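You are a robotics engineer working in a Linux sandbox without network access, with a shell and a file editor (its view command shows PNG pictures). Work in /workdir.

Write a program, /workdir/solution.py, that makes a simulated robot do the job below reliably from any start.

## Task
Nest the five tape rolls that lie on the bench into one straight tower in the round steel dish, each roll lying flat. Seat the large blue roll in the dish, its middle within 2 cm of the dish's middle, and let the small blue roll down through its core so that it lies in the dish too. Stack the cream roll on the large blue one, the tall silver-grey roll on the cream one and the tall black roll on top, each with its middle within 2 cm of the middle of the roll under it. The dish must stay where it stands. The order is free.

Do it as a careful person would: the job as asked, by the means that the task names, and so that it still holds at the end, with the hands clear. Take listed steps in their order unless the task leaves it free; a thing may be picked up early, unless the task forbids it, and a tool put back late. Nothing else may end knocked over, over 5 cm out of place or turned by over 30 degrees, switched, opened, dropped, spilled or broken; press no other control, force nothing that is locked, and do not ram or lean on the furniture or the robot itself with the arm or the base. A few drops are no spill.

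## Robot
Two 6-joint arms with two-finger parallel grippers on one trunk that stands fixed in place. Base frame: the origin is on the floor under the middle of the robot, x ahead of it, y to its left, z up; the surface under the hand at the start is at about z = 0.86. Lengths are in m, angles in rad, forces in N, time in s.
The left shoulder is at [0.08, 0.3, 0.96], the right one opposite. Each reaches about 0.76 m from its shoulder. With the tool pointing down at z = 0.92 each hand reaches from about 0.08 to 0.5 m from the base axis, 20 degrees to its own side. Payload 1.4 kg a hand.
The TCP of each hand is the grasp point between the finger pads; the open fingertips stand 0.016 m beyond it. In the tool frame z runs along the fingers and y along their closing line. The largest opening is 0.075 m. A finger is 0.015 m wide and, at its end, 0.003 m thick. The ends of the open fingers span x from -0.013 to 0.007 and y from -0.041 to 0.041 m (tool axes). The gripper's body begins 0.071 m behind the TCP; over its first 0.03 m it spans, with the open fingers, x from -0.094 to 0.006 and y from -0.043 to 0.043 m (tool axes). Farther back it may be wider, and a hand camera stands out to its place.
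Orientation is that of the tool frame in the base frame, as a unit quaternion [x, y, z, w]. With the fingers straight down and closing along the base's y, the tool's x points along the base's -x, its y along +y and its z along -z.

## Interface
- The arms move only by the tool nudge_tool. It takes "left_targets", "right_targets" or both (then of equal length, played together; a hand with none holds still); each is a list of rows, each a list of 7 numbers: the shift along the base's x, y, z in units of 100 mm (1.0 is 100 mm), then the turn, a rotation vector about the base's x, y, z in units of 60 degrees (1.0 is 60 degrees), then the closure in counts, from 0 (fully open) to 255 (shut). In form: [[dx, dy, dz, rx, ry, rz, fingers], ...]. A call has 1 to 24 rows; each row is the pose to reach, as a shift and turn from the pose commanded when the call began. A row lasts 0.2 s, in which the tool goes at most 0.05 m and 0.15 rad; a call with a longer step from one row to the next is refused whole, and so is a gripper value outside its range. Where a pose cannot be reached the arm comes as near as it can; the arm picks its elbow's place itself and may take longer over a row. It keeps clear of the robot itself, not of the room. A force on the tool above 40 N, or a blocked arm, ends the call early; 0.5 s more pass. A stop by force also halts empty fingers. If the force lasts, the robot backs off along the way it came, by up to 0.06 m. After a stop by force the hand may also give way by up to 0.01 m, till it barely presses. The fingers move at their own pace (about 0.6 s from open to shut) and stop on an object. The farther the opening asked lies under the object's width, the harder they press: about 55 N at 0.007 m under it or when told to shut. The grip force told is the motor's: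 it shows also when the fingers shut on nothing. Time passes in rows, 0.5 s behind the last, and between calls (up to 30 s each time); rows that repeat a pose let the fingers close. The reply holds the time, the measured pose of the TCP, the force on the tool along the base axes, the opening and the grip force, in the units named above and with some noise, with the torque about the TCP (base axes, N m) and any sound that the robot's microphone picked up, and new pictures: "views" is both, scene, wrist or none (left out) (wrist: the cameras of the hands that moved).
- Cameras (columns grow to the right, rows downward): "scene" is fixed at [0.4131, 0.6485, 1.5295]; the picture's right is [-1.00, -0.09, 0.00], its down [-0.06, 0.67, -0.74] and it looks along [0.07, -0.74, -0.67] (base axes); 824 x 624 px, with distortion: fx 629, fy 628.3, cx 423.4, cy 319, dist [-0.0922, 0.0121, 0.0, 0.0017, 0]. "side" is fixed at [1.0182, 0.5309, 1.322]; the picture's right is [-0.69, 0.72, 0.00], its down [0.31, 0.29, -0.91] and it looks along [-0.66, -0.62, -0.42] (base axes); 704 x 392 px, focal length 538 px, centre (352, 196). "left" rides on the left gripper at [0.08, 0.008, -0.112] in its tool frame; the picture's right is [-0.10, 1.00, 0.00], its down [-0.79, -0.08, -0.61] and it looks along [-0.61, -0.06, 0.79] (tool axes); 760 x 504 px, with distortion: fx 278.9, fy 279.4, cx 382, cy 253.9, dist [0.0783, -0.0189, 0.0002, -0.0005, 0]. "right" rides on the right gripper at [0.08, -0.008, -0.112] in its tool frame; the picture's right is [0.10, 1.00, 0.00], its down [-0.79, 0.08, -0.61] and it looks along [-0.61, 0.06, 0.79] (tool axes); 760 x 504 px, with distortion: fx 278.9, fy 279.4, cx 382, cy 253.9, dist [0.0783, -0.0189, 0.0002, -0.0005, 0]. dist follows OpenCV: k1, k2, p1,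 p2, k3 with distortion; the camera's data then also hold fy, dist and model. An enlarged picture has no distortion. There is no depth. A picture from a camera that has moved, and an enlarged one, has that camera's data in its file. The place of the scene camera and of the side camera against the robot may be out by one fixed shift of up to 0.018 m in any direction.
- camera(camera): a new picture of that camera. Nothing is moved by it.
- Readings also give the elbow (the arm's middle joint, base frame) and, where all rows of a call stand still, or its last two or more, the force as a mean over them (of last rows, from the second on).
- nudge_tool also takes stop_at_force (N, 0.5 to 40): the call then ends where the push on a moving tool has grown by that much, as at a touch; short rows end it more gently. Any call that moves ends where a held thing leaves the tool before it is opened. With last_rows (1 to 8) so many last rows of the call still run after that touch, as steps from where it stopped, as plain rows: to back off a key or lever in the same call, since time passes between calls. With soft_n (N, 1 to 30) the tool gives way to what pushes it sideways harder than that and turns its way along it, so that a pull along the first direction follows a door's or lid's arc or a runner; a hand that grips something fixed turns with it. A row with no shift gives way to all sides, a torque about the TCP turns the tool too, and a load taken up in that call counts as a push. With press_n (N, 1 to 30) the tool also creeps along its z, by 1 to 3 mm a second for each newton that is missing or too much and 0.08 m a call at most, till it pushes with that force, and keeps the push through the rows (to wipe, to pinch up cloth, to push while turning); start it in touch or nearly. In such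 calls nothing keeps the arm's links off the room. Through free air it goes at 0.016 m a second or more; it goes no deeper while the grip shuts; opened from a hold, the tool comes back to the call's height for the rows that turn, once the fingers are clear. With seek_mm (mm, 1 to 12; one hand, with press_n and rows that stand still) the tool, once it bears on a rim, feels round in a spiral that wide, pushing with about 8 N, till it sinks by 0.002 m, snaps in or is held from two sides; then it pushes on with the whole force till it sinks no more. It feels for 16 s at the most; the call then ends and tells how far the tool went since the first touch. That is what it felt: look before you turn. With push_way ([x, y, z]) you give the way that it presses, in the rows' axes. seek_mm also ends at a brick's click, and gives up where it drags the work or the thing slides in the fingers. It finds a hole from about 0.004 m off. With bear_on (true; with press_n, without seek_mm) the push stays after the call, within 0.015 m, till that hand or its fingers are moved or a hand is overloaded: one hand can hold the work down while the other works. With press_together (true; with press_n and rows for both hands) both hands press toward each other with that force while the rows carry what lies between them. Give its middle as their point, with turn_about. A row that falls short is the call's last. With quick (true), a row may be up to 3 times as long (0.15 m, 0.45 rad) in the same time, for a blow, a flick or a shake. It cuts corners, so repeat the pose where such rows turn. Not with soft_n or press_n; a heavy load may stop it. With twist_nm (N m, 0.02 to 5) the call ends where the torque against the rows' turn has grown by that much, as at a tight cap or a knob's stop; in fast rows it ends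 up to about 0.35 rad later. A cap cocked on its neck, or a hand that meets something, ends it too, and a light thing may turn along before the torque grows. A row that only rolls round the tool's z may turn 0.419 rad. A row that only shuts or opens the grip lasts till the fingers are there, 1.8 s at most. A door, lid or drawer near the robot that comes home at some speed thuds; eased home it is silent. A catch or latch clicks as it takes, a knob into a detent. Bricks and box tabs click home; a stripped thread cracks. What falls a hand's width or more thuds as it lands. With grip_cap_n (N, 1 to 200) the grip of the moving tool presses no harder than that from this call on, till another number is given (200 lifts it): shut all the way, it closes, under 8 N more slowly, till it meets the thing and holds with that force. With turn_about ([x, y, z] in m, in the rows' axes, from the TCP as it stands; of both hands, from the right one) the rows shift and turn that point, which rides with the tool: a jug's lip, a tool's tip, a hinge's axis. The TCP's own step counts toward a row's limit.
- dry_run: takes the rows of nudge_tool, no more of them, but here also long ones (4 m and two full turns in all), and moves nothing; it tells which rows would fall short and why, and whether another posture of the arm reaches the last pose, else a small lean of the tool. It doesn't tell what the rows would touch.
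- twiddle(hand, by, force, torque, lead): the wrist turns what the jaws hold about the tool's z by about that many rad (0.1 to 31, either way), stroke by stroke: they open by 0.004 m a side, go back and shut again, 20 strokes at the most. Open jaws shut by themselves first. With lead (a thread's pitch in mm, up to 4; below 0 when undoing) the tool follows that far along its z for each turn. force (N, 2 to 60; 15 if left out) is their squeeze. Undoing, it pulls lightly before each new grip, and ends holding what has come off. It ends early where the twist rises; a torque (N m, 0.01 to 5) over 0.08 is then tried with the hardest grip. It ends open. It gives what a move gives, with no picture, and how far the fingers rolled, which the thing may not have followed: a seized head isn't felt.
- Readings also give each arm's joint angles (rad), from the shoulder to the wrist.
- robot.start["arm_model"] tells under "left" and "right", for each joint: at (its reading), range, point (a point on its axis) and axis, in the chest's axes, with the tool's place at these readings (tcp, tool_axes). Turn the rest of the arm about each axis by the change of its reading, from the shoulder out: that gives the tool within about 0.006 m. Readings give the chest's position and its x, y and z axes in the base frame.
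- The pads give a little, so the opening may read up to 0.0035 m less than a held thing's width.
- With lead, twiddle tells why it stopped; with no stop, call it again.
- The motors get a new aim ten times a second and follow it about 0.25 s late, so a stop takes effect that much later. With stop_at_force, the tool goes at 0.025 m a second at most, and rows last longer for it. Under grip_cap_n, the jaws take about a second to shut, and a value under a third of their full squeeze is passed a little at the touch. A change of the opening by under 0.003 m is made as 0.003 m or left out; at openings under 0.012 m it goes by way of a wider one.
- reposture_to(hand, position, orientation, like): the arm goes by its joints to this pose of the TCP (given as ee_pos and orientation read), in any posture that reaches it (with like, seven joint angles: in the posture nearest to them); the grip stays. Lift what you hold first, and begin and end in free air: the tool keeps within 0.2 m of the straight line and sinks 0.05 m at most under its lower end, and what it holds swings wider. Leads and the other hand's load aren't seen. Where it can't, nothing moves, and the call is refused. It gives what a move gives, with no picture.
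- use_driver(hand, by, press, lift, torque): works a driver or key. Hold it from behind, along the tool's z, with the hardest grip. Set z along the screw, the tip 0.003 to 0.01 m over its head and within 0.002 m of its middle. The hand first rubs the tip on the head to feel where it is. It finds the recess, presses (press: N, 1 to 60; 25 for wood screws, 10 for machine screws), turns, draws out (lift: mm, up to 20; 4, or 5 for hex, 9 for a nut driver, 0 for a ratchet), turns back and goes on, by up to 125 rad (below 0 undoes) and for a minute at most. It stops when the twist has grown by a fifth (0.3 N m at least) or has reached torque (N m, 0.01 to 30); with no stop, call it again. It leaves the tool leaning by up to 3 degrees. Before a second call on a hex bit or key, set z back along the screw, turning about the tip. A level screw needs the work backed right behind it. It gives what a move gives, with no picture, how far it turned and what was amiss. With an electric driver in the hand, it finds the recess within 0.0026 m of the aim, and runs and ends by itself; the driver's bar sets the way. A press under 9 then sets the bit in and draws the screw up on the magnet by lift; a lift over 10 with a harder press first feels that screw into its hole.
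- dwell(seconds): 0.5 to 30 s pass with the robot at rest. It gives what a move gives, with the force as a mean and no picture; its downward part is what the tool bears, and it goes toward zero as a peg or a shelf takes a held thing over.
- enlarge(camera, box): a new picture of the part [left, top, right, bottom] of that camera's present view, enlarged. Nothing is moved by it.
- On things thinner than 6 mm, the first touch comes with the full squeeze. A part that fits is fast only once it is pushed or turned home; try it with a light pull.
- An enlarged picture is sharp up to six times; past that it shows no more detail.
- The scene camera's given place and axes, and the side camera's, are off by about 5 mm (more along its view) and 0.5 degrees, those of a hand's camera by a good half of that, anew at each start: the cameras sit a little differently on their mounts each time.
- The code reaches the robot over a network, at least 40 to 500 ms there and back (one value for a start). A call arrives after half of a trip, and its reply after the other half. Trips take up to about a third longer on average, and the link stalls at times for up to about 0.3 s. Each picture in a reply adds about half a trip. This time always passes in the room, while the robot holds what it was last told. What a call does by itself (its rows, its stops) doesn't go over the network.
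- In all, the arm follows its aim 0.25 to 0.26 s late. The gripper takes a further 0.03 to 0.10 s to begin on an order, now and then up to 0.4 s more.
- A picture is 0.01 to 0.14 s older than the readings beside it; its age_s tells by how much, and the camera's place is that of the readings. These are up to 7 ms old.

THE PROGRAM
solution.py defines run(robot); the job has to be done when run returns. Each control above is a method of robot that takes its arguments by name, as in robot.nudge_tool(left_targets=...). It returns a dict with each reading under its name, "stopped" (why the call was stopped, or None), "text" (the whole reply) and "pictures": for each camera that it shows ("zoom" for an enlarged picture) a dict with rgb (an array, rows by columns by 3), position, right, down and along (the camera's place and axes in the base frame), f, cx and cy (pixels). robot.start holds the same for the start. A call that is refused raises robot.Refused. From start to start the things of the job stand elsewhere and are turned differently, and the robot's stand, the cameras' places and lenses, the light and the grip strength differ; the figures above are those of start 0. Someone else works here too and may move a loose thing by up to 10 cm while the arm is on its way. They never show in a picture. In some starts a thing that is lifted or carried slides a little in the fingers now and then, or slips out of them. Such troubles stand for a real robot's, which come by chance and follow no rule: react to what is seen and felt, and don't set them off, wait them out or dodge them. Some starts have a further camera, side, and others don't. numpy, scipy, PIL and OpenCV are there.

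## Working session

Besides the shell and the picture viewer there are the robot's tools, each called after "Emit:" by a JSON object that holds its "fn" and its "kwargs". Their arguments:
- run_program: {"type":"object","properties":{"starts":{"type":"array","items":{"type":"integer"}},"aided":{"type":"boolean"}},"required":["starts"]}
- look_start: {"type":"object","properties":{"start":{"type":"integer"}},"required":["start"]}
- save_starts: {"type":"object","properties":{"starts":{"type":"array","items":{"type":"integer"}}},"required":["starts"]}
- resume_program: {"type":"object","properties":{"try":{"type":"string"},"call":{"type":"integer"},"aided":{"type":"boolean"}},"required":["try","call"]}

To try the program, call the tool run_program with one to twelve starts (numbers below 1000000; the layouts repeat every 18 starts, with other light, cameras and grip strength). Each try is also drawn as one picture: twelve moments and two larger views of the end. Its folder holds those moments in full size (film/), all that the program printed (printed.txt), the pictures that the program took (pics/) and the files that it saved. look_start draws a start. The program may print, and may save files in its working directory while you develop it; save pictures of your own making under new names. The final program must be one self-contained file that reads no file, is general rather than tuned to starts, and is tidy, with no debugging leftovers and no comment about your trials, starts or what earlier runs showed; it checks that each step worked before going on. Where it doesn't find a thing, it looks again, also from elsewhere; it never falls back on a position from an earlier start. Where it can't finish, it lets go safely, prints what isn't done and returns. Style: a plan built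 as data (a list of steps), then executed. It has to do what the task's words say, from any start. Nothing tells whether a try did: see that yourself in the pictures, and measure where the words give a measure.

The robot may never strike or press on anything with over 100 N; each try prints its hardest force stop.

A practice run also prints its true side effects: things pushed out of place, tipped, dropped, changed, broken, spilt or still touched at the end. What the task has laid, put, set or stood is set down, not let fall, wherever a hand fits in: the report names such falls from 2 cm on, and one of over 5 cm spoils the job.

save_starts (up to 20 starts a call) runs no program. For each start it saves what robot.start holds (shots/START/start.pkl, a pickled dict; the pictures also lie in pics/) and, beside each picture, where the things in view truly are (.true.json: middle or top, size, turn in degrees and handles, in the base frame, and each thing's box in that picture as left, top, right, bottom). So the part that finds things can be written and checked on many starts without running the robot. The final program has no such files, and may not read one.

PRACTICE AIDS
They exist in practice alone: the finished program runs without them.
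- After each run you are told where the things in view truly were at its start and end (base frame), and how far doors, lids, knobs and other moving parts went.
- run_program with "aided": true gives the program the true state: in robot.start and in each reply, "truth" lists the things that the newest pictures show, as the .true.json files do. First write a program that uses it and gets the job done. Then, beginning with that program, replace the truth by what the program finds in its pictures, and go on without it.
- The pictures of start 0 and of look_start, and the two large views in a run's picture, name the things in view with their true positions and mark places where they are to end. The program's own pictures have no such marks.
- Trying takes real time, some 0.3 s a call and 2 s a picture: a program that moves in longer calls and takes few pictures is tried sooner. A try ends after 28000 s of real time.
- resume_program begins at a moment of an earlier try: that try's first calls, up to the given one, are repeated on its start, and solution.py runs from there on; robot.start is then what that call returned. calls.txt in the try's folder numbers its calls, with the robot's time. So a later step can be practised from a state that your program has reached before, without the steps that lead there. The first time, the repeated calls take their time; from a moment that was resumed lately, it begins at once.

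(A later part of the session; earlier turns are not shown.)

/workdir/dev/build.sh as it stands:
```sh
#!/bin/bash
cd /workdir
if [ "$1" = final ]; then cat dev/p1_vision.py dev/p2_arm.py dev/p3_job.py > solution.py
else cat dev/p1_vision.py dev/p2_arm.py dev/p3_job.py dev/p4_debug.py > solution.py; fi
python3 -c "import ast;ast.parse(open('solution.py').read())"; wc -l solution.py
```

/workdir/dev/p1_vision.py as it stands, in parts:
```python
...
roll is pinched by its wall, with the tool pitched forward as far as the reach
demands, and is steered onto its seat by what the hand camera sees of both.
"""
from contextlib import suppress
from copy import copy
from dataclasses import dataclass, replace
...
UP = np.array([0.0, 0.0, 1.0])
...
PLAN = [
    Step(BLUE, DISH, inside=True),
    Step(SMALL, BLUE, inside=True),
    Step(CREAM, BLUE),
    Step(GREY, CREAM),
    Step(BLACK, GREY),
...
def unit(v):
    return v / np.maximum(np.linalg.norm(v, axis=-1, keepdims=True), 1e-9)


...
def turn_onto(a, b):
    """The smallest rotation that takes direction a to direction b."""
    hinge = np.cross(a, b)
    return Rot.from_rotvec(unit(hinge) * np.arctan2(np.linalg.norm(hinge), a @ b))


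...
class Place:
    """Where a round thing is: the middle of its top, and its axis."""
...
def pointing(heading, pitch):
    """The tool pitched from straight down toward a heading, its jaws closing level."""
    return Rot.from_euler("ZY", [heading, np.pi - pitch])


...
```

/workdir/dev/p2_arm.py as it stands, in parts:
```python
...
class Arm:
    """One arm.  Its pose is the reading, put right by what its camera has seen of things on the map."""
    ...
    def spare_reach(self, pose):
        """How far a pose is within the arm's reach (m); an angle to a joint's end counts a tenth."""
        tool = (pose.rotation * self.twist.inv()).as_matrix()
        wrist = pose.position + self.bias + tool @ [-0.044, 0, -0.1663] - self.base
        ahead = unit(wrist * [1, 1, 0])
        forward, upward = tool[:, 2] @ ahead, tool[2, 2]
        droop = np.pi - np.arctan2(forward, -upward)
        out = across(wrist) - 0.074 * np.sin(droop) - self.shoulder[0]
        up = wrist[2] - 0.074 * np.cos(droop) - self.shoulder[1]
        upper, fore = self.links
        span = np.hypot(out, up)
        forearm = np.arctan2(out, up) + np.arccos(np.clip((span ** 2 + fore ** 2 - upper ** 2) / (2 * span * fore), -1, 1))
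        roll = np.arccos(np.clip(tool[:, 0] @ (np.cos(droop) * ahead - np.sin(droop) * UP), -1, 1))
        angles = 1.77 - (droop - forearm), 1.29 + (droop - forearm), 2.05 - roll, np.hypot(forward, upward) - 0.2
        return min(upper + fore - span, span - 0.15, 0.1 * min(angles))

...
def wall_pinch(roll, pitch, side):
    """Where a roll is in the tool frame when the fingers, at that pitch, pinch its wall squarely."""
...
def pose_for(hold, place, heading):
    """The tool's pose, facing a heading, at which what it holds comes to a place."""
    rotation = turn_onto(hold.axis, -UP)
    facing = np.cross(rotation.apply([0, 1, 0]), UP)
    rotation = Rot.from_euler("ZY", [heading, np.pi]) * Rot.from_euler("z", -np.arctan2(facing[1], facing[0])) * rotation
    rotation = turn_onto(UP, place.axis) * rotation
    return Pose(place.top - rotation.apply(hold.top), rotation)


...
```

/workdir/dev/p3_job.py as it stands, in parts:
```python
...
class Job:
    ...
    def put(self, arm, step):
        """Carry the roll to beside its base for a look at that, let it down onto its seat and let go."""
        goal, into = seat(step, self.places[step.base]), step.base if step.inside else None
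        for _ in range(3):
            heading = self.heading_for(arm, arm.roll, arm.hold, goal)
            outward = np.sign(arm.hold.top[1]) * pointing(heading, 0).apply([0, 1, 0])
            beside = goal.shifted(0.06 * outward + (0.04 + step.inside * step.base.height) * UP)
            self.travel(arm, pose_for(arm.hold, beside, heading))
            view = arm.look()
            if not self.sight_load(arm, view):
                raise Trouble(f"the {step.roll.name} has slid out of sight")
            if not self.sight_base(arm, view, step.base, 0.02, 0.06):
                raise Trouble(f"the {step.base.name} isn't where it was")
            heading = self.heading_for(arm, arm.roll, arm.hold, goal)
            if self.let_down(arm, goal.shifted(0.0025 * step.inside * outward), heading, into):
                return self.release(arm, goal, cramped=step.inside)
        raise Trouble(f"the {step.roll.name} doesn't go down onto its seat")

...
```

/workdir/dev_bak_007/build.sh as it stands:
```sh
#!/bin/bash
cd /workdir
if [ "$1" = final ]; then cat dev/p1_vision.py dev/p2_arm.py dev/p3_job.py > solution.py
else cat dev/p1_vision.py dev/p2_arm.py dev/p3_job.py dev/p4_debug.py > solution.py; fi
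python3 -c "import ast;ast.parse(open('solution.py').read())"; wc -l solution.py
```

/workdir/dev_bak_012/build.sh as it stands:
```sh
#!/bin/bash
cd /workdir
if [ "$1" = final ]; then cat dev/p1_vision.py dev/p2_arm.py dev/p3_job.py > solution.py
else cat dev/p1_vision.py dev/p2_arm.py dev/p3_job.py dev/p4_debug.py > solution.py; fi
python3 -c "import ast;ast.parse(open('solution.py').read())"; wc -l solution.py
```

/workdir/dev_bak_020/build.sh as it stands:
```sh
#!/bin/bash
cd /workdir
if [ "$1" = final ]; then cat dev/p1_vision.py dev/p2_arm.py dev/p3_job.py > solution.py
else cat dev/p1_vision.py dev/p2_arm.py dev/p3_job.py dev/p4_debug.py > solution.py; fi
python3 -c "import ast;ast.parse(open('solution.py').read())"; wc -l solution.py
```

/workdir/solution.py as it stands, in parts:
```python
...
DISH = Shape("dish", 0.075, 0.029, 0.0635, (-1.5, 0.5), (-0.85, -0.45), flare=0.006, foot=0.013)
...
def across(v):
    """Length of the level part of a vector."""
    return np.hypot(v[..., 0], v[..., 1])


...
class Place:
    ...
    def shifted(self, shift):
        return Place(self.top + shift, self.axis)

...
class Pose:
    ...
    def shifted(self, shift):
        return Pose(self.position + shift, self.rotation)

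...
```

```bash
cd /workdir; dev/build.sh final; awk 'length>120{print FILENAME": "FNR": "length}' dev/p[123]*.py; python3 -m pyflakes solution.py 2>&1 | head; python3 - <<'E'
import ast,re,collections
src=open('/workdir/solution.py').read(); t=ast.parse(src)
names=[n.name for n in ast.walk(t) if isinstance(n,(ast.FunctionDef,ast.ClassDef))]+[x.id for n in t.body if isinstance(n,ast.Assign) for g in n.targets for x in ast.walk(g) if isinstance(x,ast.Name)]
names+=[n.attr for n in ast.walk(t) if isinstance(n,ast.Attribute) and isinstance(n.ctx,ast.Store)]+[a.asname or a.name for n in t.body if isinstance(n,(ast.Import,ast.ImportFrom)) for a in n.names]
print([n for n in set(names) if len(re.findall(r'\b'+re.escape(n)+r'\b',src))<2])
for f in ast.walk(t):
    if isinstance(f,ast.FunctionDef):
        loads={n.id for n in ast.walk(f) if isinstance(n,ast.Name) and isinstance(n.ctx,ast.Load)}
        st={n.id for n in ast.walk(f) if isinstance(n,ast.Name) and isinstance(n.ctx,ast.Store)}|{a.arg for a in f.args.args}
        u=st-loads-{'_','self'}
        if u: print(f.name,u)
E
grep -n "#" solution.py | grep -v "# ---" | cut -c1-170
```

```text
1164 solution.py
dev/p2_arm.py: 61: 123
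dev/p2_arm.py: 163: 121
python3.13: No module named pyflakes
['__getitem__']
31:    bore: float             # inner radius, at the bottom
34:    core: float = 0.0       # outer radius of a roll's cardboard core
35:    pinch: float = 0.0      # how deep the fingers take a roll's wall
36:    sag: float = 0.0        # how much lower the arm hangs with the roll than without
37:    flare: float = 0.0      # how much the inner radius grows up to the rim
38:    foot: float = 0.0       # height of the dish's floor over the bench
39:    sunk: bool = False      # a roll whose side is hidden in the dish, or the dish with its floor hidden
227:        edges &= (np.hypot(xx - yy, 2 * xy) > 0.6 * (xx + yy)) | (np.hypot(dx, dy) > 100)    # not grain
275:    normals: np.ndarray     # in the picture
276:    lengths: np.ndarray     # in the picture, of the piece that a sample stands for
278:    facing: np.ndarray      # whether the shape itself lets the camera see it
369:    edges: float    # share of the outline in sight that lies on edges
371:    length: float   # of the outline in sight, in radii
501:        self.twist = Rot.identity()     # from the tool as read to the tool as it is
502:        self.bias = np.zeros(3)         # from the map to the readings
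503:        self.oriented = False           # whether it has learnt these two
505:        self.roll = self.hold = None    # what it carries, and where that is in the tool frame
507:        self.aim = self.reading.position[2]     # the height it was last told
712:        self.last = {}          # where each thing was last known to be
714:        self.too_high = {}      # by how much a fixed camera's given place is too high
792:            if fit.edges < 0.88:        # it may lie higher than guessed, on something
823:DETOUR = 0.008      # the effort of putting a roll down on the way
824:PLAY = 0.007        # a step by which the fingers are opened
843:        self.places = {}    # where each thing lies; a carried roll isn't in it
845:        self.spots = {}     # where each roll first lay on the bench, so that nothing strange does
846:        self.setbacks = 0   # in a row
847:        self.fruitless = 0  # surveys in a row that missed something needed
878:        if not fit.sure:        # in deep shadow, a faint outline just where it is expected bears the map out
977:        heights += arm.slump + (0.042 if arm.roll else 0.034)     # a load may slide down in the fingers
1019:                aside, amiss = across(miss), abs(miss[2] - height + 0.0025)     # a little too deep does no harm
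1060:            if cramped or attempt:      # the inner finger can wedge in the core: open on, on its side alone
```

```bash
cd /workdir; python3 - <<'E'
def sub(p,a,b):
    s=open(p).read(); assert a in s,a; open(p,'w').write(s.replace(a,b))
sub('dev/p2_arm.py','''        forearm = np.arctan2(out, up) + np.arccos(np.clip((span ** 2 + fore ** 2 - upper ** 2) / (2 * span * fore), -1, 1))
''','''        bend = np.arccos(np.clip((span ** 2 + fore ** 2 - upper ** 2) / (2 * span * fore), -1, 1))
        flex = droop - np.arctan2(out, up) - bend
''')
sub('dev/p2_arm.py','''        roll = np.arccos(np.clip(tool[:, 0] @ (np.cos(droop) * ahead - np.sin(droop) * UP), -1, 1))
        angles = 1.77 - (droop - forearm), 1.29 + (droop - forearm), 2.05 - roll, np.hypot(forward, upward) - 0.2
''','''        spin = np.arccos(np.clip(tool[:, 0] @ (np.cos(droop) * ahead - np.sin(droop) * UP), -1, 1))
        angles = 1.77 - flex, 1.29 + flex, 2.05 - spin, np.hypot(forward, upward) - 0.2
''')
sub('dev/p2_arm.py','''    rotation = Rot.from_euler("ZY", [heading, np.pi]) * Rot.from_euler("z", -np.arctan2(facing[1], facing[0])) * rotation
    rotation = turn_onto(UP, place.axis) * rotation
''','''    rotation = Rot.from_euler("z", -np.arctan2(facing[1], facing[0])) * rotation
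    rotation = turn_onto(UP, place.axis) * pointing(heading, 0) * rotation
''')
sub('dev/p3_job.py',"# where each roll first lay on the bench, so that nothing strange does","# where each roll first lay: patches of the bench that are free of clutter")
sub('dev/p3_job.py',"# the inner finger can wedge in the core: open on, on its side alone","# the inner finger may wedge in the core: move it, but not the outer one")
sub('dev/p1_vision.py',"demands, and is steered onto its seat by what the hand camera sees of both.\n","demands, and is steered onto its seat by what the hand camera sees of both.\nAfter each move the bench is surveyed afresh, and the first step of PLAN that\ndoesn't hold is taken next, so a roll that slipped or was moved is taken again.\n")
E
dev/build.sh final; awk 'length>120{print FILENAME": "FNR": "length}' solution.py; python3 - <<'E'
import sys,types,numpy as np,pickle,glob
def load(d,name):
    s=''.join(open('/workdir/%s/%s.py'%(d,p)).read() for p in ('p1_vision','p2_arm','p3_job'))
    m=types.ModuleType(name); sys.modules[name]=m; exec(s,m.__dict__); return m
a,b=load('dev','a'),load('dev_bak_020','b')
st=pickle.load(open(sorted(glob.glob('/workdir/shots/*/start.pkl'))[0],'rb'))
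R=types.SimpleNamespace(start=st); A,B=a.Arm(R,'left'),b.Arm(R,'left'); rng=np.random.default_rng(0); w=0
for k in range(300):
    top=rng.uniform([.3,-.1,.88],[.7,.5,1]); ax=a.unit(a.UP+rng.normal(size=3)*.1); h=rng.uniform(-1,1); p=rng.uniform(.3,1.1)
    P=a.pose_for(a.wall_pinch(a.GREY,p,1),a.Place(top,ax),h); Q=b.pose_for(b.wall_pinch(b.GREY,p,1),b.Place(top,ax),h)
    w=max(w,np.abs(P.position-Q.position).max(),(P.rotation*Q.rotation.inv()).magnitude(),abs(A.spare_reach(P)-B.spare_reach(Q)))
print(w)
E
cp -r dev dev_bak_025; md5sum solution.py
```

```text
1167 solution.py
3.983674527587667e-16
a97a9eb6553e967c9b09ffc883237c7a  solution.py
```

Emit:
{"fn": "run_program", "kwargs": {"starts": [49,50,51,52,53,54,55,56,57,58]}}

```text
start 49: the program ran to its end; ended at 392 s after 179 calls; force stops 0; side effects: none; picture: runs/025_start49/film.png
truly, at the start (base frame, m): masking tape middle [0.459, -0.126, 0.872], turned -86.0 degrees; screw dish middle [0.411, 0.07, 0.881], turned -3.0 degrees; insulating tape middle [0.594, -0.195, 0.869], turned -72.0 degrees; masking tape middle [0.36, 0.24, 0.872], turned 8.0 degrees; duct tape middle [0.438, 0.394, 0.884], turned 157.0 degrees; duct tape middle [0.565, -0.37, 0.884], turned 169.0 degrees; sponge middle [0.61, 0.38, 0.876]; brass gear middle [0.63, 0.24, 0.866], turned -90.0 degrees; drive pulley middle [0.6, 0.185, 0.867], turned -90.0 degrees; nylon pinion middle [0.66, 0.175, 0.866], turned -90.0 degrees; stripped tape transport middle [0.615, 0.1, 0.868], turned -87.0 degrees; push rivet middle [0.624, -0.094, 0.863], turned -37.0 degrees; 3 x 6 mm tapping screw middle [0.608, 0.014, 0.862], turned -98.0 degrees; 2.5 x 4 mm tapping screw middle [0.631, -0.099, 0.863],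 turned -90.0 degrees; 2.5 x 4 mm tapping screw middle [0.624, -0.09, 0.863], turned -90.0 degrees; 3 x 8 mm tapping screw middle [0.617, -0.084, 0.862], turned 15.0 degrees
truly, at the end (base frame, m): masking tape middle [0.414, 0.066, 0.886], turned -99.0 degrees; screw dish middle [0.411, 0.07, 0.881], turned -3.0 degrees; insulating tape middle [0.41, 0.07, 0.883], turned -19.0 degrees; masking tape middle [0.415, 0.065, 0.911], turned 3.0 degrees; duct tape middle [0.416, 0.066, 0.948], turned 113.0 degrees; duct tape middle [0.413, 0.07, 0.996], turned -152.0 degrees; sponge middle [0.61, 0.38, 0.876]; drive pulley middle [0.6, 0.185, 0.867], turned -90.0 degrees; wire basket middle [0.435, 0.64, 0.897], turned -90.0 degrees; brass gear middle [0.63, 0.24, 0.866], turned -90.0 degrees; drip tray middle [0.435, 0.64, 0.868], turned -90.0 degrees; felt oil applicator middle [0.38, -0.66, 0.886], turned -90.0 degrees; stripped tape transport middle [0.615, 0.1, 0.868], turned -87.0 degrees; nylon pinion middle [0.66, 0.175, 0.866], turned -90.0 degrees
truly, parts that move: input selector turns from -55 (shut) to 55 (open) degrees: -55 at the start, -55 to -55 on the way, -55 at the end; bath start key slides from 0 (shut) to 2 (open) mm: -0 at the start, -0 to -0 on the way, -0 at the end; bath lid turns from 0 (shut) to 100 (open) degrees: -0 at the start, -0 to -0 on the way, -0 at the end; bath timer turns from -45 (shut) to 45 (open) degrees: 0 at the start, 0 to 0 on the way, 0 at the end; volume knob turns from -135 (shut) to 135 (open) degrees: -135 at the start, -135 to -135 on the way, -135 at the end; test key slides from 0 (shut) to 2 (open) mm: -0 at the start, -0 to -0 on the way, -0 at the end
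Setback: the right arm was stopped: stopped in row 6 (right hand): the held thing left the tool; the commanded pose is now the measured one.
The tower stands in the dish.

start 50: the program ran to its end; ended at 334 s after 161 calls; force stops 0; side effects: none; picture: runs/025_start50/film.png
truly, at the start (base frame, m): masking tape middle [0.523, -0.142, 0.872], turned -132.0 degrees; screw dish middle [0.564, 0.087, 0.881], turned 41.0 degrees; insulating tape middle [0.693, -0.155, 0.869], turned -63.0 degrees; masking tape middle [0.508, 0.271, 0.872], turned 7.0 degrees; duct tape middle [0.66, 0.33, 0.884], turned -90.0 degrees; duct tape middle [0.713, -0.306, 0.884], turned -147.0 degrees; drive pulley middle [0.75, 0.185, 0.867], turned -90.0 degrees; sponge middle [0.76, 0.38, 0.876]; felt oil applicator middle [0.53, -0.66, 0.886], turned -90.0 degrees; brass gear middle [0.78, 0.24, 0.866], turned -90.0 degrees; wire basket middle [0.585, 0.64, 0.897], turned -90.0 degrees; drip tray middle [0.585, 0.64, 0.868], turned -90.0 degrees; stripped tape transport middle [0.765, 0.1, 0.868], turned -87.0 degrees; 3 x 10 mm flange screw middle [0.785, -0.123, 0.863], turned 41.0 degrees; 3 x 8 mm tapping screw middle [0.767, -0.084, 0.862], turned 15.0 degrees; nylon pinion middle [0.81, 0.175, 0.866], turned -90.0 degrees
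truly, at the end (base frame, m): masking tape middle [0.567, 0.082, 0.886], turned -88.0 degrees; screw dish middle [0.564, 0.087, 0.881], turned 42.0 degrees; insulating tape middle [0.568, 0.089, 0.883], turned -48.0 degrees; masking tape middle [0.566, 0.08, 0.911], turned 15.0 degrees; duct tape middle [0.566, 0.078, 0.948], turned -134.0 degrees; duct tape middle [0.571, 0.082, 0.996], turned -89.0 degrees; felt oil applicator middle [0.53, -0.66, 0.886], turned -90.0 degrees
truly, parts that move: input selector turns from -55 (shut) to 55 (open) degrees: -55 at the start, -55 to -55 on the way, -55 at the end; bath start key slides from 0 (shut) to 2 (open) mm: -0 at the start, -0 to -0 on the way, -0 at the end; bath lid turns from 0 (shut) to 100 (open) degrees: -0 at the start, -0 to -0 on the way, -0 at the end; bath timer turns from -45 (shut) to 45 (open) degrees: 0 at the start, 0 to 0 on the way, 0 at the end; joint cross turns from -40 (shut) to 40 (open) degrees: -30.9 at the start, -30.9 to -30.9 on the way, -30.9 at the end; joint yoke turns from -40 (shut) to 40 (open) degrees: 2.2 at the start, 2.2 to 2.2 on the way, 2.2 at the end; outer nylon roller turns from 0 (shut) to 360 (open) degrees: 0 at the start, 0 to 0 on the way, 0 at the end
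The tower stands in the dish.

start 51: the program ran to its end; ended at 386 s after 160 calls; force stops 0; side effects: none; picture: runs/025_start51/film.png
truly, at the start (base frame, m): masking tape middle [0.491, -0.175, 0.872], turned 6.0 degrees; screw dish middle [0.471, 0.006, 0.881], turned 69.0 degrees; insulating tape middle [0.644, -0.048, 0.869], turned -29.0 degrees; masking tape middle [0.482, 0.179, 0.872], turned 90.0 degrees; duct tape middle [0.548, 0.342, 0.884], turned -82.0 degrees; duct tape middle [0.684, -0.396, 0.884], turned 21.0 degrees; sponge middle [0.71, 0.33, 0.876]; wire basket middle [0.535, 0.59, 0.897], turned -90.0 degrees; drip tray middle [0.535, 0.59, 0.868], turned -90.0 degrees; drive pulley middle [0.7, 0.135, 0.867], turned -90.0 degrees; brass gear middle [0.73, 0.19, 0.866], turned -90.0 degrees; 3 x 10 mm flange screw middle [0.735, -0.173, 0.863], turned 41.0 degrees; 3 x 8 mm tapping screw middle [0.717, -0.134, 0.862], turned 15.0 degrees; push rivet middle [0.724, -0.144, 0.863], turned -37.0 degrees; 3 x 8 mm flange screw middle [0.724, -0.132, 0.863], turned 158.0 degrees; bath start key middle [0.698, 0.515, 0.901], slid to -0.0 (shut 0.0, open 0.002)
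truly, at the end (base frame, m): masking tape middle [0.475, 0.001, 0.886], turned 29.0 degrees; screw dish middle [0.471, 0.006, 0.881], turned 69.0 degrees; insulating tape middle [0.476, 0.006, 0.883], turned -10.0 degrees; masking tape middle [0.474, 0.0, 0.911], turned 90.0 degrees; duct tape middle [0.473, 0.001, 0.948], turned -102.0 degrees; duct tape middle [0.472, 0.003, 0.996], turned 78.0 degrees; wire basket middle [0.535, 0.59, 0.897], turned -90.0 degrees; drip tray middle [0.535, 0.59, 0.868], turned -90.0 degrees
truly, parts that move: bath start key slides from 0 (shut) to 2 (open) mm: -0 at the start, -0 to -0 on the way, -0 at the end; bath timer turns from -45 (shut) to 45 (open) degrees: 0 at the start, 0 to 0 on the way, 0 at the end; bath lid turns from 0 (shut) to 100 (open) degrees: -0 at the start, -0 to -0 on the way, -0 at the end; input selector turns from -55 (shut) to 55 (open) degrees: -55 at the start, -55 to -55 on the way, -55 at the end; test key slides from 0 (shut) to 2 (open) mm: -0 at the start, -0 to -0 on the way, -0 at the end; volume knob turns from -135 (shut) to 135 (open) degrees: -135 at the start, -135 to -135 on the way, -135 at the end
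The tower stands in the dish.

start 52: the program ran to its end; ended at 355 s after 160 calls; force stops 0; side effects: none; picture: runs/025_start52/film.png
truly, at the start (base frame, m): masking tape middle [0.405, -0.251, 0.872], turned 56.0 degrees; screw dish middle [0.413, 0.069, 0.881], turned -17.0 degrees; insulating tape middle [0.483, -0.085, 0.869], turned -2.0 degrees; masking tape middle [0.4, 0.23, 0.872], turned -90.0 degrees; duct tape middle [0.478, 0.393, 0.884], turned -61.0 degrees; duct tape middle [0.568, -0.261, 0.884], turned -39.0 degrees; sponge middle [0.61, 0.38, 0.876]; drive pulley middle [0.6, 0.185, 0.867], turned -90.0 degrees; brass gear middle [0.63, 0.24, 0.866], turned -90.0 degrees; nylon pinion middle [0.66, 0.175, 0.866], turned -90.0 degrees; 3 x 10 mm flange screw middle [0.635, -0.123, 0.863], turned 41.0 degrees; stripped tape transport middle [0.615, 0.1, 0.868], turned -87.0 degrees; push rivet middle [0.624, -0.094, 0.863], turned -37.0 degrees; 2.5 x 4 mm tapping screw middle [0.631, -0.099, 0.863], turned -90.0 degrees; 3 x 8 mm tapping screw middle [0.617, -0.084, 0.862], turned 15.0 degrees; 2.5 x 4 mm tapping screw middle [0.624, -0.09, 0.863], turned -90.0 degrees
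truly, at the end (base frame, m): masking tape middle [0.409, 0.071, 0.886], turned 93.0 degrees; screw dish middle [0.413, 0.068, 0.881], turned -19.0 degrees; insulating tape middle [0.415, 0.069, 0.883], turned 3.0 degrees; masking tape middle [0.41, 0.065, 0.911], turned -151.0 degrees; duct tape middle [0.411, 0.061, 0.948], turned -114.0 degrees; duct tape middle [0.411, 0.061, 0.996], turned -3.0 degrees; felt oil applicator middle [0.38, -0.66, 0.886], turned -90.0 degrees; drive pulley middle [0.6, 0.185, 0.867], turned -90.0 degrees; sponge middle [0.61, 0.38, 0.876]; wire basket middle [0.435, 0.64, 0.897], turned -90.0 degrees; drip tray middle [0.435, 0.64, 0.868], turned -90.0 degrees; brass gear middle [0.63, 0.24, 0.866], turned -90.0 degrees; 3 x 10 mm flange screw middle [0.635, -0.123, 0.863], turned 41.0 degrees
truly, parts that move: input selector turns from -55 (shut) to 55 (open) degrees: -55 at the start, -55 to -55 on the way, -55 at the end; bath start key slides from 0 (shut) to 2 (open) mm: -0 at the start, -0 to -0 on the way, -0 at the end; bath lid turns from 0 (shut) to 100 (open) degrees: -0 at the start, -0 to -0 on the way, -0 at the end; bath timer turns from -45 (shut) to 45 (open) degrees: 0 at the start, 0 to 0 on the way, 0 at the end; joint yoke turns from -40 (shut) to 40 (open) degrees: 2.2 at the start, 2.2 to 2.2 on the way, 2.2 at the end
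The tower stands in the dish.

start 53: the program ran to its end; ended at 345 s after 172 calls; force stops 0; side effects: none; picture: runs/025_start53/film.png
truly, at the start (base frame, m): masking tape middle [0.462, -0.255, 0.872], turned 172.0 degrees; screw dish middle [0.491, 0.01, 0.881], turned 19.0 degrees; insulating tape middle [0.643, -0.167, 0.869], turned -5.0 degrees; masking tape middle [0.464, 0.214, 0.872], turned -94.0 degrees; duct tape middle [0.61, 0.28, 0.884], turned -90.0 degrees; duct tape middle [0.62, -0.343, 0.884], turned -168.0 degrees; sponge middle [0.71, 0.33, 0.876]; wire basket middle [0.535, 0.59, 0.897], turned -90.0 degrees; drip tray middle [0.535, 0.59, 0.868], turned -90.0 degrees; drive pulley middle [0.7, 0.135, 0.867], turned -90.0 degrees; brass gear middle [0.73, 0.19, 0.866], turned -90.0 degrees; bath start key middle [0.698, 0.515, 0.901], slid to -0.0 (shut 0.0, open 0.002); nylon pinion middle [0.76, 0.125, 0.866], turned -90.0 degrees; stripped tape transport middle [0.715, 0.05, 0.868], turned -87.0 degrees; bath timer middle [0.692, 0.61, 0.895], turned to 0.0 degrees (shut -45.0, open 45.0); felt oil applicator middle [0.48, -0.71, 0.886], turned -90.0 degrees
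truly, at the end (base frame, m): masking tape middle [0.488, 0.014, 0.886], turned -164.0 degrees; screw dish middle [0.491, 0.01, 0.881], turned 19.0 degrees; insulating tape middle [0.495, 0.014, 0.883], turned 10.0 degrees; masking tape middle [0.484, 0.008, 0.911], turned -105.0 degrees; duct tape middle [0.483, 0.007, 0.948], turned -109.0 degrees; duct tape middle [0.482, 0.007, 0.996], turned -152.0 degrees; wire basket middle [0.535, 0.59, 0.897], turned -90.0 degrees; drip tray middle [0.535, 0.59, 0.868], turned -90.0 degrees
truly, parts that move: bath start key slides from 0 (shut) to 2 (open) mm: -0 at the start, -0 to -0 on the way, -0 at the end; bath timer turns from -45 (shut) to 45 (open) degrees: 0 at the start, 0 to 0 on the way, 0 at the end; input selector turns from -55 (shut) to 55 (open) degrees: -55 at the start, -55 to -55 on the way, -55 at the end; test key slides from 0 (shut) to 2 (open) mm: -0 at the start, -0 to -0 on the way, -0 at the end; volume knob turns from -135 (shut) to 135 (open) degrees: -135 at the start, -135 to -135 on the way, -135 at the end; outer nylon roller turns from 0 (shut) to 360 (open) degrees: 0 at the start, 0 to 0 on the way, 0 at the end
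Setback: the large blue roll isn't where it was.
The tower stands in the dish.

start 54: the program ran to its end; ended at 366 s after 163 calls; force stops 0; side effects: none; picture: runs/025_start54/film.png
truly, at the start (base frame, m): masking tape middle [0.469, -0.22, 0.872], turned -84.0 degrees; screw dish middle [0.529, 0.066, 0.881], turned -74.0 degrees; insulating tape middle [0.649, -0.248, 0.869], turned -144.0 degrees; masking tape middle [0.466, 0.264, 0.872], turned -89.0 degrees; duct tape middle [0.61, 0.28, 0.884], turned -90.0 degrees; duct tape middle [0.542, -0.375, 0.884], turned -81.0 degrees; 3 x 10 mm flange screw middle [0.735, -0.173, 0.863], turned 41.0 degrees; push rivet middle [0.724, -0.144, 0.863], turned -37.0 degrees; wire basket middle [0.535, 0.59, 0.897], turned -90.0 degrees; drip tray middle [0.535, 0.59, 0.868], turned -90.0 degrees; thin panel nut middle [0.739, -0.148, 0.861], turned -72.0 degrees; 3.5 x 8 mm mushroom head screw middle [0.749, -0.153, 0.863], turned -58.0 degrees; universal joint middle [0.756, -0.141, 0.867], turned 86.0 degrees; 3 x 8 mm tapping screw middle [0.702, -0.048, 0.862], turned 169.0 degrees; 4.5 x 6 mm washer screw middle [0.747, -0.117, 0.866], turned -127.0 degrees; joint cross middle [0.762, -0.142, 0.867], turned to -30.9 degrees (shut -40.0, open 40.0)
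truly, at the end (base frame, m): masking tape middle [0.528, 0.071, 0.886], turned -59.0 degrees; screw dish middle [0.529, 0.066, 0.881], turned -74.0 degrees; insulating tape middle [0.534, 0.067, 0.883], turned -119.0 degrees; masking tape middle [0.528, 0.068, 0.911], turned -118.0 degrees; duct tape middle [0.528, 0.068, 0.948], turned -111.0 degrees; duct tape middle [0.528, 0.069, 0.996], turned -48.0 degrees; wire basket middle [0.535, 0.59, 0.897], turned -90.0 degrees; drip tray middle [0.535, 0.59, 0.868], turned -90.0 degrees
truly, parts that move: joint cross turns from -40 (shut) to 40 (open) degrees: -30.9 at the start, -30.9 to -30.9 on the way, -30.9 at the end; joint yoke turns from -40 (shut) to 40 (open) degrees: 2.2 at the start, 2.2 to 2.2 on the way, 2.2 at the end; bath start key slides from 0 (shut) to 2 (open) mm: -0 at the start, -0 to -0 on the way, -0 at the end; bath lid turns from 0 (shut) to 100 (open) degrees: -0 at the start, -0 to -0 on the way, -0 at the end; bath timer turns from -45 (shut) to 45 (open) degrees: 0 at the start, 0 to 0 on the way, 0 at the end; input selector turns from -55 (shut) to 55 (open) degrees: -55 at the start, -55 to -55 on the way, -55 at the end; volume knob turns from -135 (shut) to 135 (open) degrees: -135 at the start, -135 to -135 on the way, -135 at the end; test key slides from 0 (shut) to 2 (open) mm: -0 at the start, -0 to -0 on the way, -0 at the end
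The tower stands in the dish.

start 55: the program ran to its end; ended at 485 s after 206 calls; force stops 0; side effects: none; picture: runs/025_start55/film.png
truly, at the start (base frame, m): masking tape middle [0.477, -0.072, 0.872], turned -84.0 degrees; screw dish middle [0.518, 0.163, 0.881], turned -17.0 degrees; insulating tape middle [0.618, -0.034, 0.869], turned -98.0 degrees; masking tape middle [0.475, 0.326, 0.872], turned -4.0 degrees; duct tape middle [0.61, 0.38, 0.884], turned -90.0 degrees; duct tape middle [0.517, -0.343, 0.884], turned 82.0 degrees; drive pulley middle [0.7, 0.235, 0.867], turned -90.0 degrees; brass gear middle [0.73, 0.29, 0.866], turned -90.0 degrees; sponge middle [0.71, 0.43, 0.876]; stripped tape transport middle [0.715, 0.15, 0.868], turned -87.0 degrees; input selector middle [0.725, -0.47, 0.891], turned to -55.0 degrees (shut -55.0, open 55.0); nylon pinion middle [0.76, 0.225, 0.866], turned -90.0 degrees; flat screwdriver middle [0.675, -0.58, 0.875], turned -87.0 degrees; 3 x 6 mm tapping screw middle [0.708, 0.064, 0.862], turned -98.0 degrees; 3 x 8 mm tapping screw middle [0.702, 0.052, 0.862], turned 169.0 degrees; tin of oiled felt middle [0.58, -0.655, 0.866], turned -90.0 degrees
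truly, at the end (base frame, m): masking tape middle [0.516, 0.162, 0.886], turned -82.0 degrees; screw dish middle [0.518, 0.163, 0.881], turned -17.0 degrees; insulating tape middle [0.523, 0.162, 0.883], turned -89.0 degrees; masking tape middle [0.521, 0.16, 0.911], turned -47.0 degrees; duct tape middle [0.527, 0.161, 0.948], turned -119.0 degrees; duct tape middle [0.536, 0.163, 0.996], turned 150.0 degrees; felt oil applicator middle [0.48, -0.61, 0.886], turned -90.0 degrees
truly, parts that move: input selector turns from -55 (shut) to 55 (open) degrees: -55 at the start, -55 to -55 on the way, -55 at the end; volume knob turns from -135 (shut) to 135 (open) degrees: -135 at the start, -135 to -135 on the way, -135 at the end; bath start key slides from 0 (shut) to 2 (open) mm: -0 at the start, -0 to -0 on the way, -0 at the end; bath timer turns from -45 (shut) to 45 (open) degrees: 0 at the start, 0 to 0 on the way, 0 at the end; bath lid turns from 0 (shut) to 100 (open) degrees: -0 at the start, -0 to -0 on the way, -0 at the end; joint yoke turns from -40 (shut) to 40 (open) degrees: 2.2 at the start, 2.2 to 2.2 on the way, 2.2 at the end
Setback: the cream roll isn't where it was.
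The tower stands in the dish.

start 56: the program ran to its end; ended at 350 s after 176 calls; force stops 0; side effects: none; picture: runs/025_start56/film.png
truly, at the start (base frame, m): masking tape middle [0.484, -0.099, 0.872], turned -93.0 degrees; screw dish middle [0.54, 0.05, 0.881], turned -90.0 degrees; insulating tape middle [0.662, -0.19, 0.869], turned 24.0 degrees; masking tape middle [0.468, 0.245, 0.872], turned -10.0 degrees; duct tape middle [0.61, 0.33, 0.884], turned -90.0 degrees; duct tape middle [0.672, -0.35, 0.884], turned 20.0 degrees; felt oil applicator middle [0.48, -0.66, 0.886], turned -90.0 degrees; 3 x 10 mm flange screw middle [0.735, -0.123, 0.863], turned 41.0 degrees; 3 x 8 mm tapping screw middle [0.717, -0.084, 0.862], turned 15.0 degrees; push rivet middle [0.724, -0.094, 0.863], turned -37.0 degrees; 3 x 8 mm flange screw middle [0.724, -0.082, 0.863], turned 158.0 degrees; 3 x 8 mm tapping screw middle [0.702, -0.055, 0.862], turned -12.0 degrees; input selector middle [0.725, -0.52, 0.891], turned to -55.0 degrees (shut -55.0, open 55.0); thin panel nut middle [0.739, -0.098, 0.861], turned -72.0 degrees; 3 x 4 mm tapping screw middle [0.722, -0.071, 0.863], turned -90.0 degrees; 3 x 6 mm flange screw middle [0.705, -0.038, 0.862], turned 58.0 degrees
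truly, at the end (base frame, m): masking tape middle [0.544, 0.046, 0.886], turned -72.0 degrees; screw dish middle [0.54, 0.05, 0.881], turned -90.0 degrees; insulating tape middle [0.545, 0.054, 0.883], turned 52.0 degrees; masking tape middle [0.545, 0.043, 0.911], turned -1.0 degrees; duct tape middle [0.547, 0.041, 0.948], turned -106.0 degrees; duct tape middle [0.551, 0.042, 0.996], turned 80.0 degrees; felt oil applicator middle [0.48, -0.66, 0.886], turned -90.0 degrees
truly, parts that move: input selector turns from -55 (shut) to 55 (open) degrees: -55 at the start, -55 to -55 on the way, -55 at the end; bath start key slides from 0 (shut) to 2 (open) mm: -0 at the start, -0 to -0 on the way, -0 at the end; bath lid turns from 0 (shut) to 100 (open) degrees: -0 at the start, -0 to -0 on the way, -0 at the end; bath timer turns from -45 (shut) to 45 (open) degrees: 0 at the start, 0 to 0 on the way, 0 at the end; outer nylon roller turns from 0 (shut) to 360 (open) degrees: 0 at the start, 0 to 0 on the way, 0 at the end; test key slides from 0 (shut) to 2 (open) mm: -0 at the start, -0 to -0 on the way, -0 at the end
Setback: the large blue roll isn't where it was.
The tower stands in the dish.

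start 57: the program ran to its end; ended at 352 s after 176 calls; force stops 0; side effects: none; picture: runs/025_start57/film.png
truly, at the start (base frame, m): masking tape middle [0.511, -0.157, 0.872], turned 46.0 degrees; screw dish middle [0.542, 0.09, 0.881], turned -135.0 degrees; insulating tape middle [0.666, -0.198, 0.869], turned -105.0 degrees; masking tape middle [0.502, 0.315, 0.872], turned -18.0 degrees; duct tape middle [0.66, 0.33, 0.884], turned -90.0 degrees; duct tape middle [0.592, -0.315, 0.884], turned 8.0 degrees; drive pulley middle [0.75, 0.185, 0.867], turned -90.0 degrees; sponge middle [0.76, 0.38, 0.876]; felt oil applicator middle [0.53, -0.66, 0.886], turned -90.0 degrees; wire basket middle [0.585, 0.64, 0.897], turned -90.0 degrees; brass gear middle [0.78, 0.24, 0.866], turned -90.0 degrees; drip tray middle [0.585, 0.64, 0.868], turned -90.0 degrees; stripped tape transport middle [0.765, 0.1, 0.868], turned -87.0 degrees; 3 x 10 mm flange screw middle [0.785, -0.123, 0.863], turned 41.0 degrees; 3 x 8 mm tapping screw middle [0.767, -0.084, 0.862], turned 15.0 degrees; push rivet middle [0.774, -0.094, 0.863], turned -37.0 degrees
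truly, at the end (base frame, m): masking tape middle [0.539, 0.095, 0.886], turned 70.0 degrees; screw dish middle [0.542, 0.09, 0.881], turned -135.0 degrees; insulating tape middle [0.547, 0.095, 0.883], turned -83.0 degrees; masking tape middle [0.539, 0.092, 0.911], turned -45.0 degrees; duct tape middle [0.542, 0.089, 0.948], turned -130.0 degrees; duct tape middle [0.543, 0.092, 0.996], turned 59.0 degrees
truly, parts that move: input selector turns from -55 (shut) to 55 (open) degrees: -55 at the start, -55 to -55 on the way, -55 at the end; bath start key slides from 0 (shut) to 2 (open) mm: -0 at the start, -0 to -0 on the way, -0 at the end; bath lid turns from 0 (shut) to 100 (open) degrees: -0 at the start, -0 to -0 on the way, -0 at the end; bath timer turns from -45 (shut) to 45 (open) degrees: 0 at the start, 0 to 0 on the way, 0 at the end
Setback: the large blue roll isn't where it was.
The tower stands in the dish.

start 58: the program ran to its end; ended at 353 s after 161 calls; force stops 0; side effects: none; picture: runs/025_start58/film.png
truly, at the start (base frame, m): masking tape middle [0.36, -0.114, 0.872], turned 160.0 degrees; screw dish middle [0.44, 0.05, 0.881], turned -90.0 degrees; insulating tape middle [0.553, -0.097, 0.869], turned -160.0 degrees; masking tape middle [0.415, 0.254, 0.872], turned -17.0 degrees; duct tape middle [0.457, 0.416, 0.884], turned 171.0 degrees; duct tape middle [0.568, -0.252, 0.884], turned -127.0 degrees; sponge middle [0.61, 0.38, 0.876]; drive pulley middle [0.6, 0.185, 0.867], turned -90.0 degrees; brass gear middle [0.63, 0.24, 0.866], turned -90.0 degrees; nylon pinion middle [0.66, 0.175, 0.866], turned -90.0 degrees; stripped tape transport middle [0.615, 0.1, 0.868], turned -87.0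 degrees; 3 x 10 mm flange screw middle [0.635, -0.123, 0.863], turned 41.0 degrees; 3 x 8 mm tapping screw middle [0.644, -0.13, 0.862], turned -37.0 degrees; push rivet middle [0.624, -0.094, 0.863], turned -37.0 degrees; 2.5 x 4 mm tapping screw middle [0.631, -0.099, 0.863], turned -90.0 degrees; 2.5 x 4 mm tapping screw middle [0.624, -0.09, 0.863], turned -90.0 degrees
truly, at the end (base frame, m): masking tape middle [0.435, 0.052, 0.886], turned -178.0 degrees; screw dish middle [0.44, 0.05, 0.881], turned -90.0 degrees; insulating tape middle [0.439, 0.048, 0.883], turned -131.0 degrees; masking tape middle [0.434, 0.051, 0.911], turned -63.0 degrees; duct tape middle [0.433, 0.048, 0.948], turned 118.0 degrees; duct tape middle [0.429, 0.044, 0.996], turned -73.0 degrees; drive pulley middle [0.6, 0.185, 0.867], turned -90.0 degrees; sponge middle [0.61, 0.38, 0.876]; felt oil applicator middle [0.38, -0.66, 0.886], turned -90.0 degrees; brass gear middle [0.63, 0.24, 0.866], turned -90.0 degrees; wire basket middle [0.435, 0.64, 0.897], turned -90.0 degrees; drip tray middle [0.435, 0.64, 0.868], turned -90.0 degrees; stripped tape transport middle [0.615, 0.1, 0.868], turned -87.0 degrees; nylon pinion middle [0.66, 0.175, 0.866], turned -90.0 degrees; input selector middle [0.625, -0.52, 0.891], turned to -55.0 degrees (shut -55.0, open 55.0)
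truly, parts that move: input selector turns from -55 (shut) to 55 (open) degrees: -55 at the start, -55 to -55 on the way, -55 at the end; bath start key slides from 0 (shut) to 2 (open) mm: -0 at the start, -0 to -0 on the way, -0 at the end; bath timer turns from -45 (shut) to 45 (open) degrees: 0 at the start, 0 to 0 on the way, 0 at the end; bath lid turns from 0 (shut) to 100 (open) degrees: -0 at the start, -0 to -0 on the way, -0 at the end
The tower stands in the dish.
```

```bash
cd /workdir; ls runs/025_start55/ runs/025_start55/film; python3 - <<'E'
import cv2,glob,json,numpy as np
ims=[]
ends={49:(.411,.07),50:(.564,.087),51:(.471,.006),52:(.413,.068),53:(.491,.01),54:(.529,.066),55:(.518,.163),56:(.54,.05),57:(.542,.09),58:(.44,.05)}
for s,(x,y) in ends.items():
    f=sorted(glob.glob('runs/025_start%d/pics/*_scene.png'%s))[-1]; j=json.load(open(f[:-4]+'.json')); im=cv2.imread(f)
    d=np.array([x,y,.94])-j['position']; u=int(j['cx']+j['f']*(d@j['right'])/(d@j['along'])); v=int(j['cy']+j['f']*(d@j['down'])/(d@j['along']))
    c=cv2.resize(im[v-90:v+90,u-80:u+80],None,fx=1.9,fy=1.9,interpolation=cv2.INTER_CUBIC); cv2.putText(c,str(s),(5,22),0,.7,(0,255,0),2); ims.append(c)
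cv2.imwrite('/tmp/m.png',np.vstack([np.hstack(ims[:5]),np.hstack(ims[5:])]))
E
```

```text
runs/025_start55/:
calls.txt
film
film.png
pics
printed.txt
solution.py

runs/025_start55/film:
00_0s.png
01_18s.png
02_48s.png
03_88s.png
04_115s.png
05_147s.png
06_185s.png
07_216s.png
08_273s.png
09_355s.png
10_417s.png
11_485s.png
```

View /tmp/m.png

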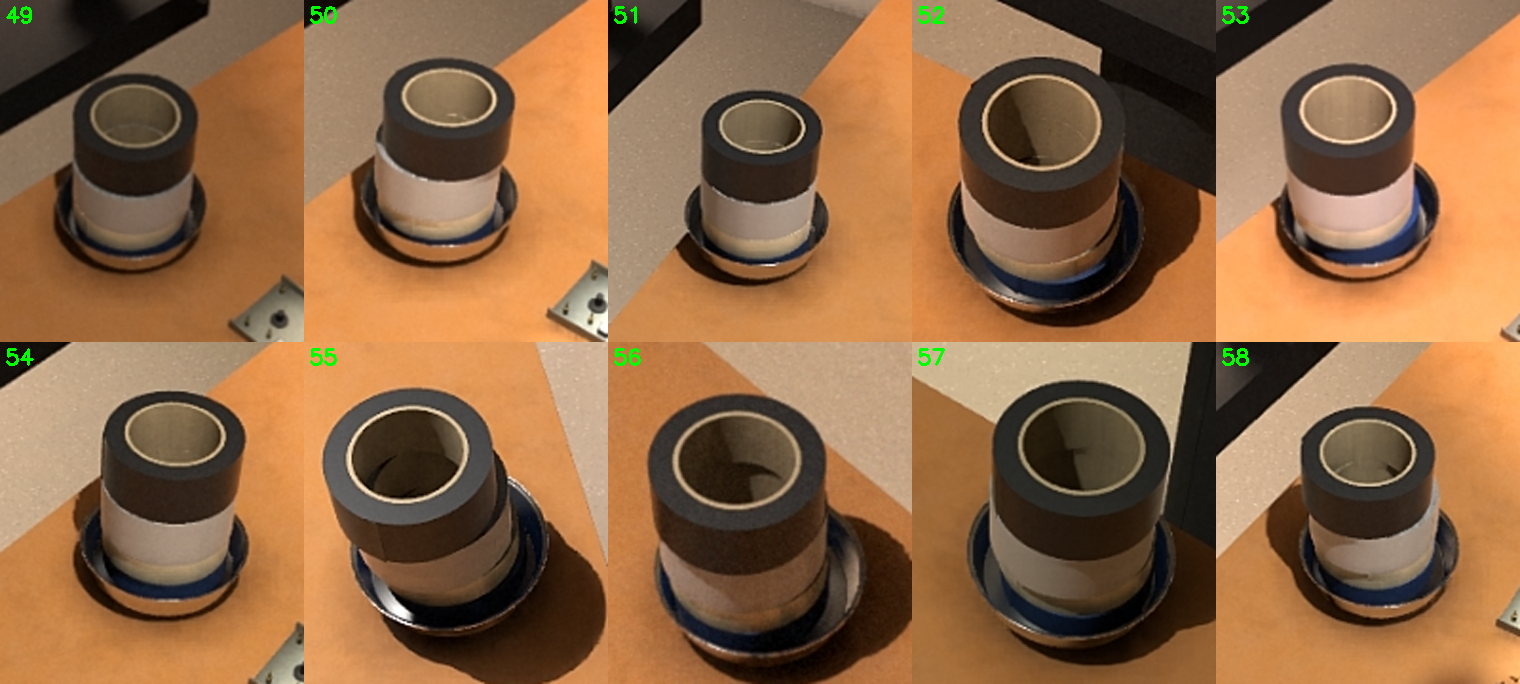

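View /workdir/runs/025_start55/film.png

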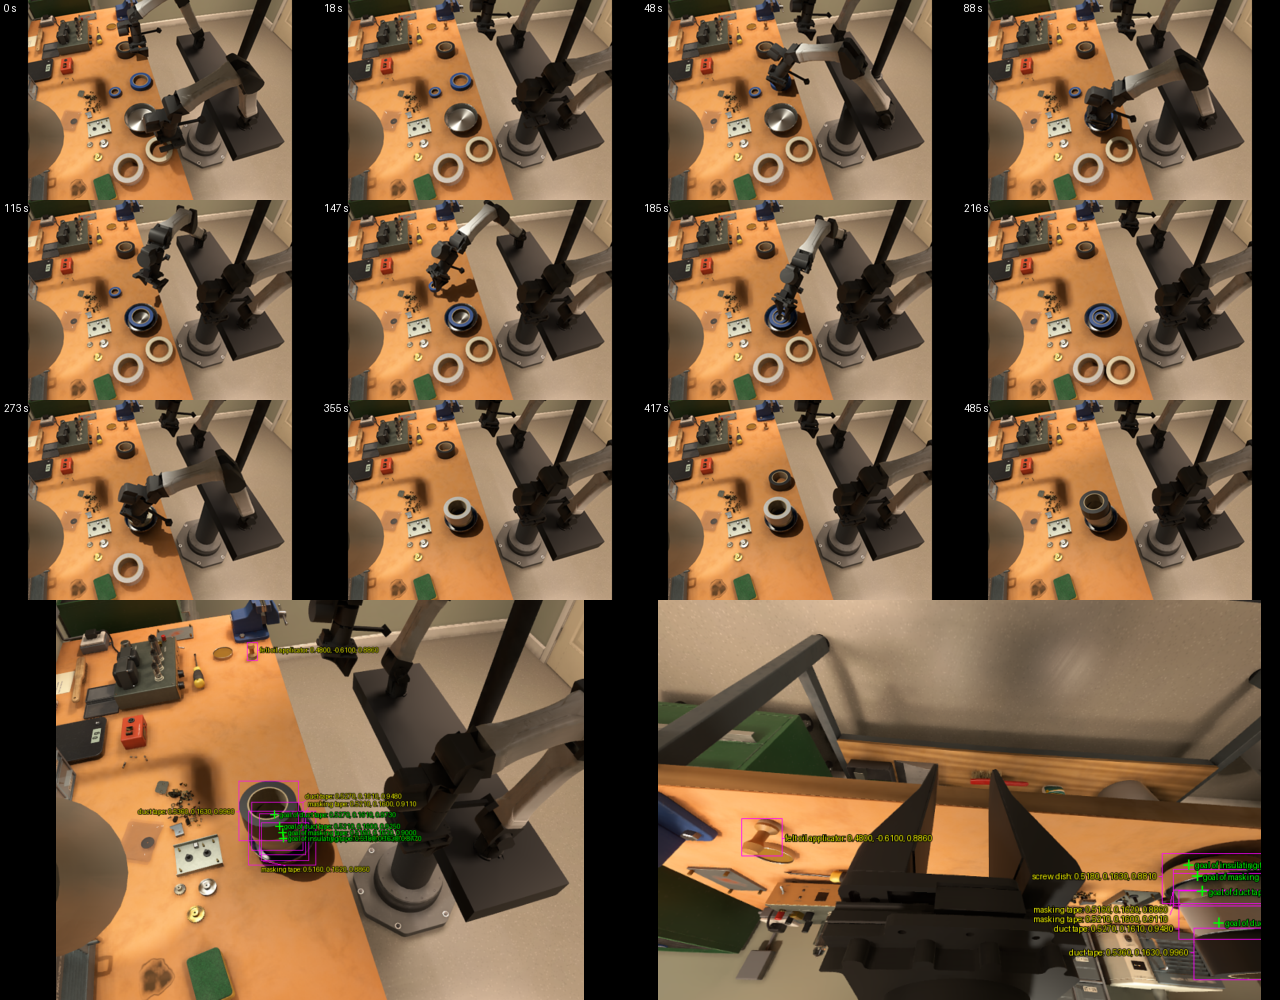

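```bash
cd /workdir; cp solution.py final_v1.py.txt; python3 - <<'E'
def sub(p,a,b):
    s=open(p).read(); assert a in s,a; open(p,'w').write(s.replace(a,b))
sub('dev/p3_job.py','''step.base if step.inside else None
        for _ in range(3):
''','''step.base if step.inside else None
        if not into:        # aim a little toward the dish's middle, so that errors don't add up to a lean
            inward = (self.places[DISH].top - goal.top) * [1, 1, 0]
            goal = goal.shifted(min(across(inward) / 2, 0.004) * unit(inward))
        for _ in range(3):
''')
E
dev/build.sh final; md5sum solution.py
```

```text
1170 solution.py
364d99ede0649aeb667439bc7b78890a  solution.py
```

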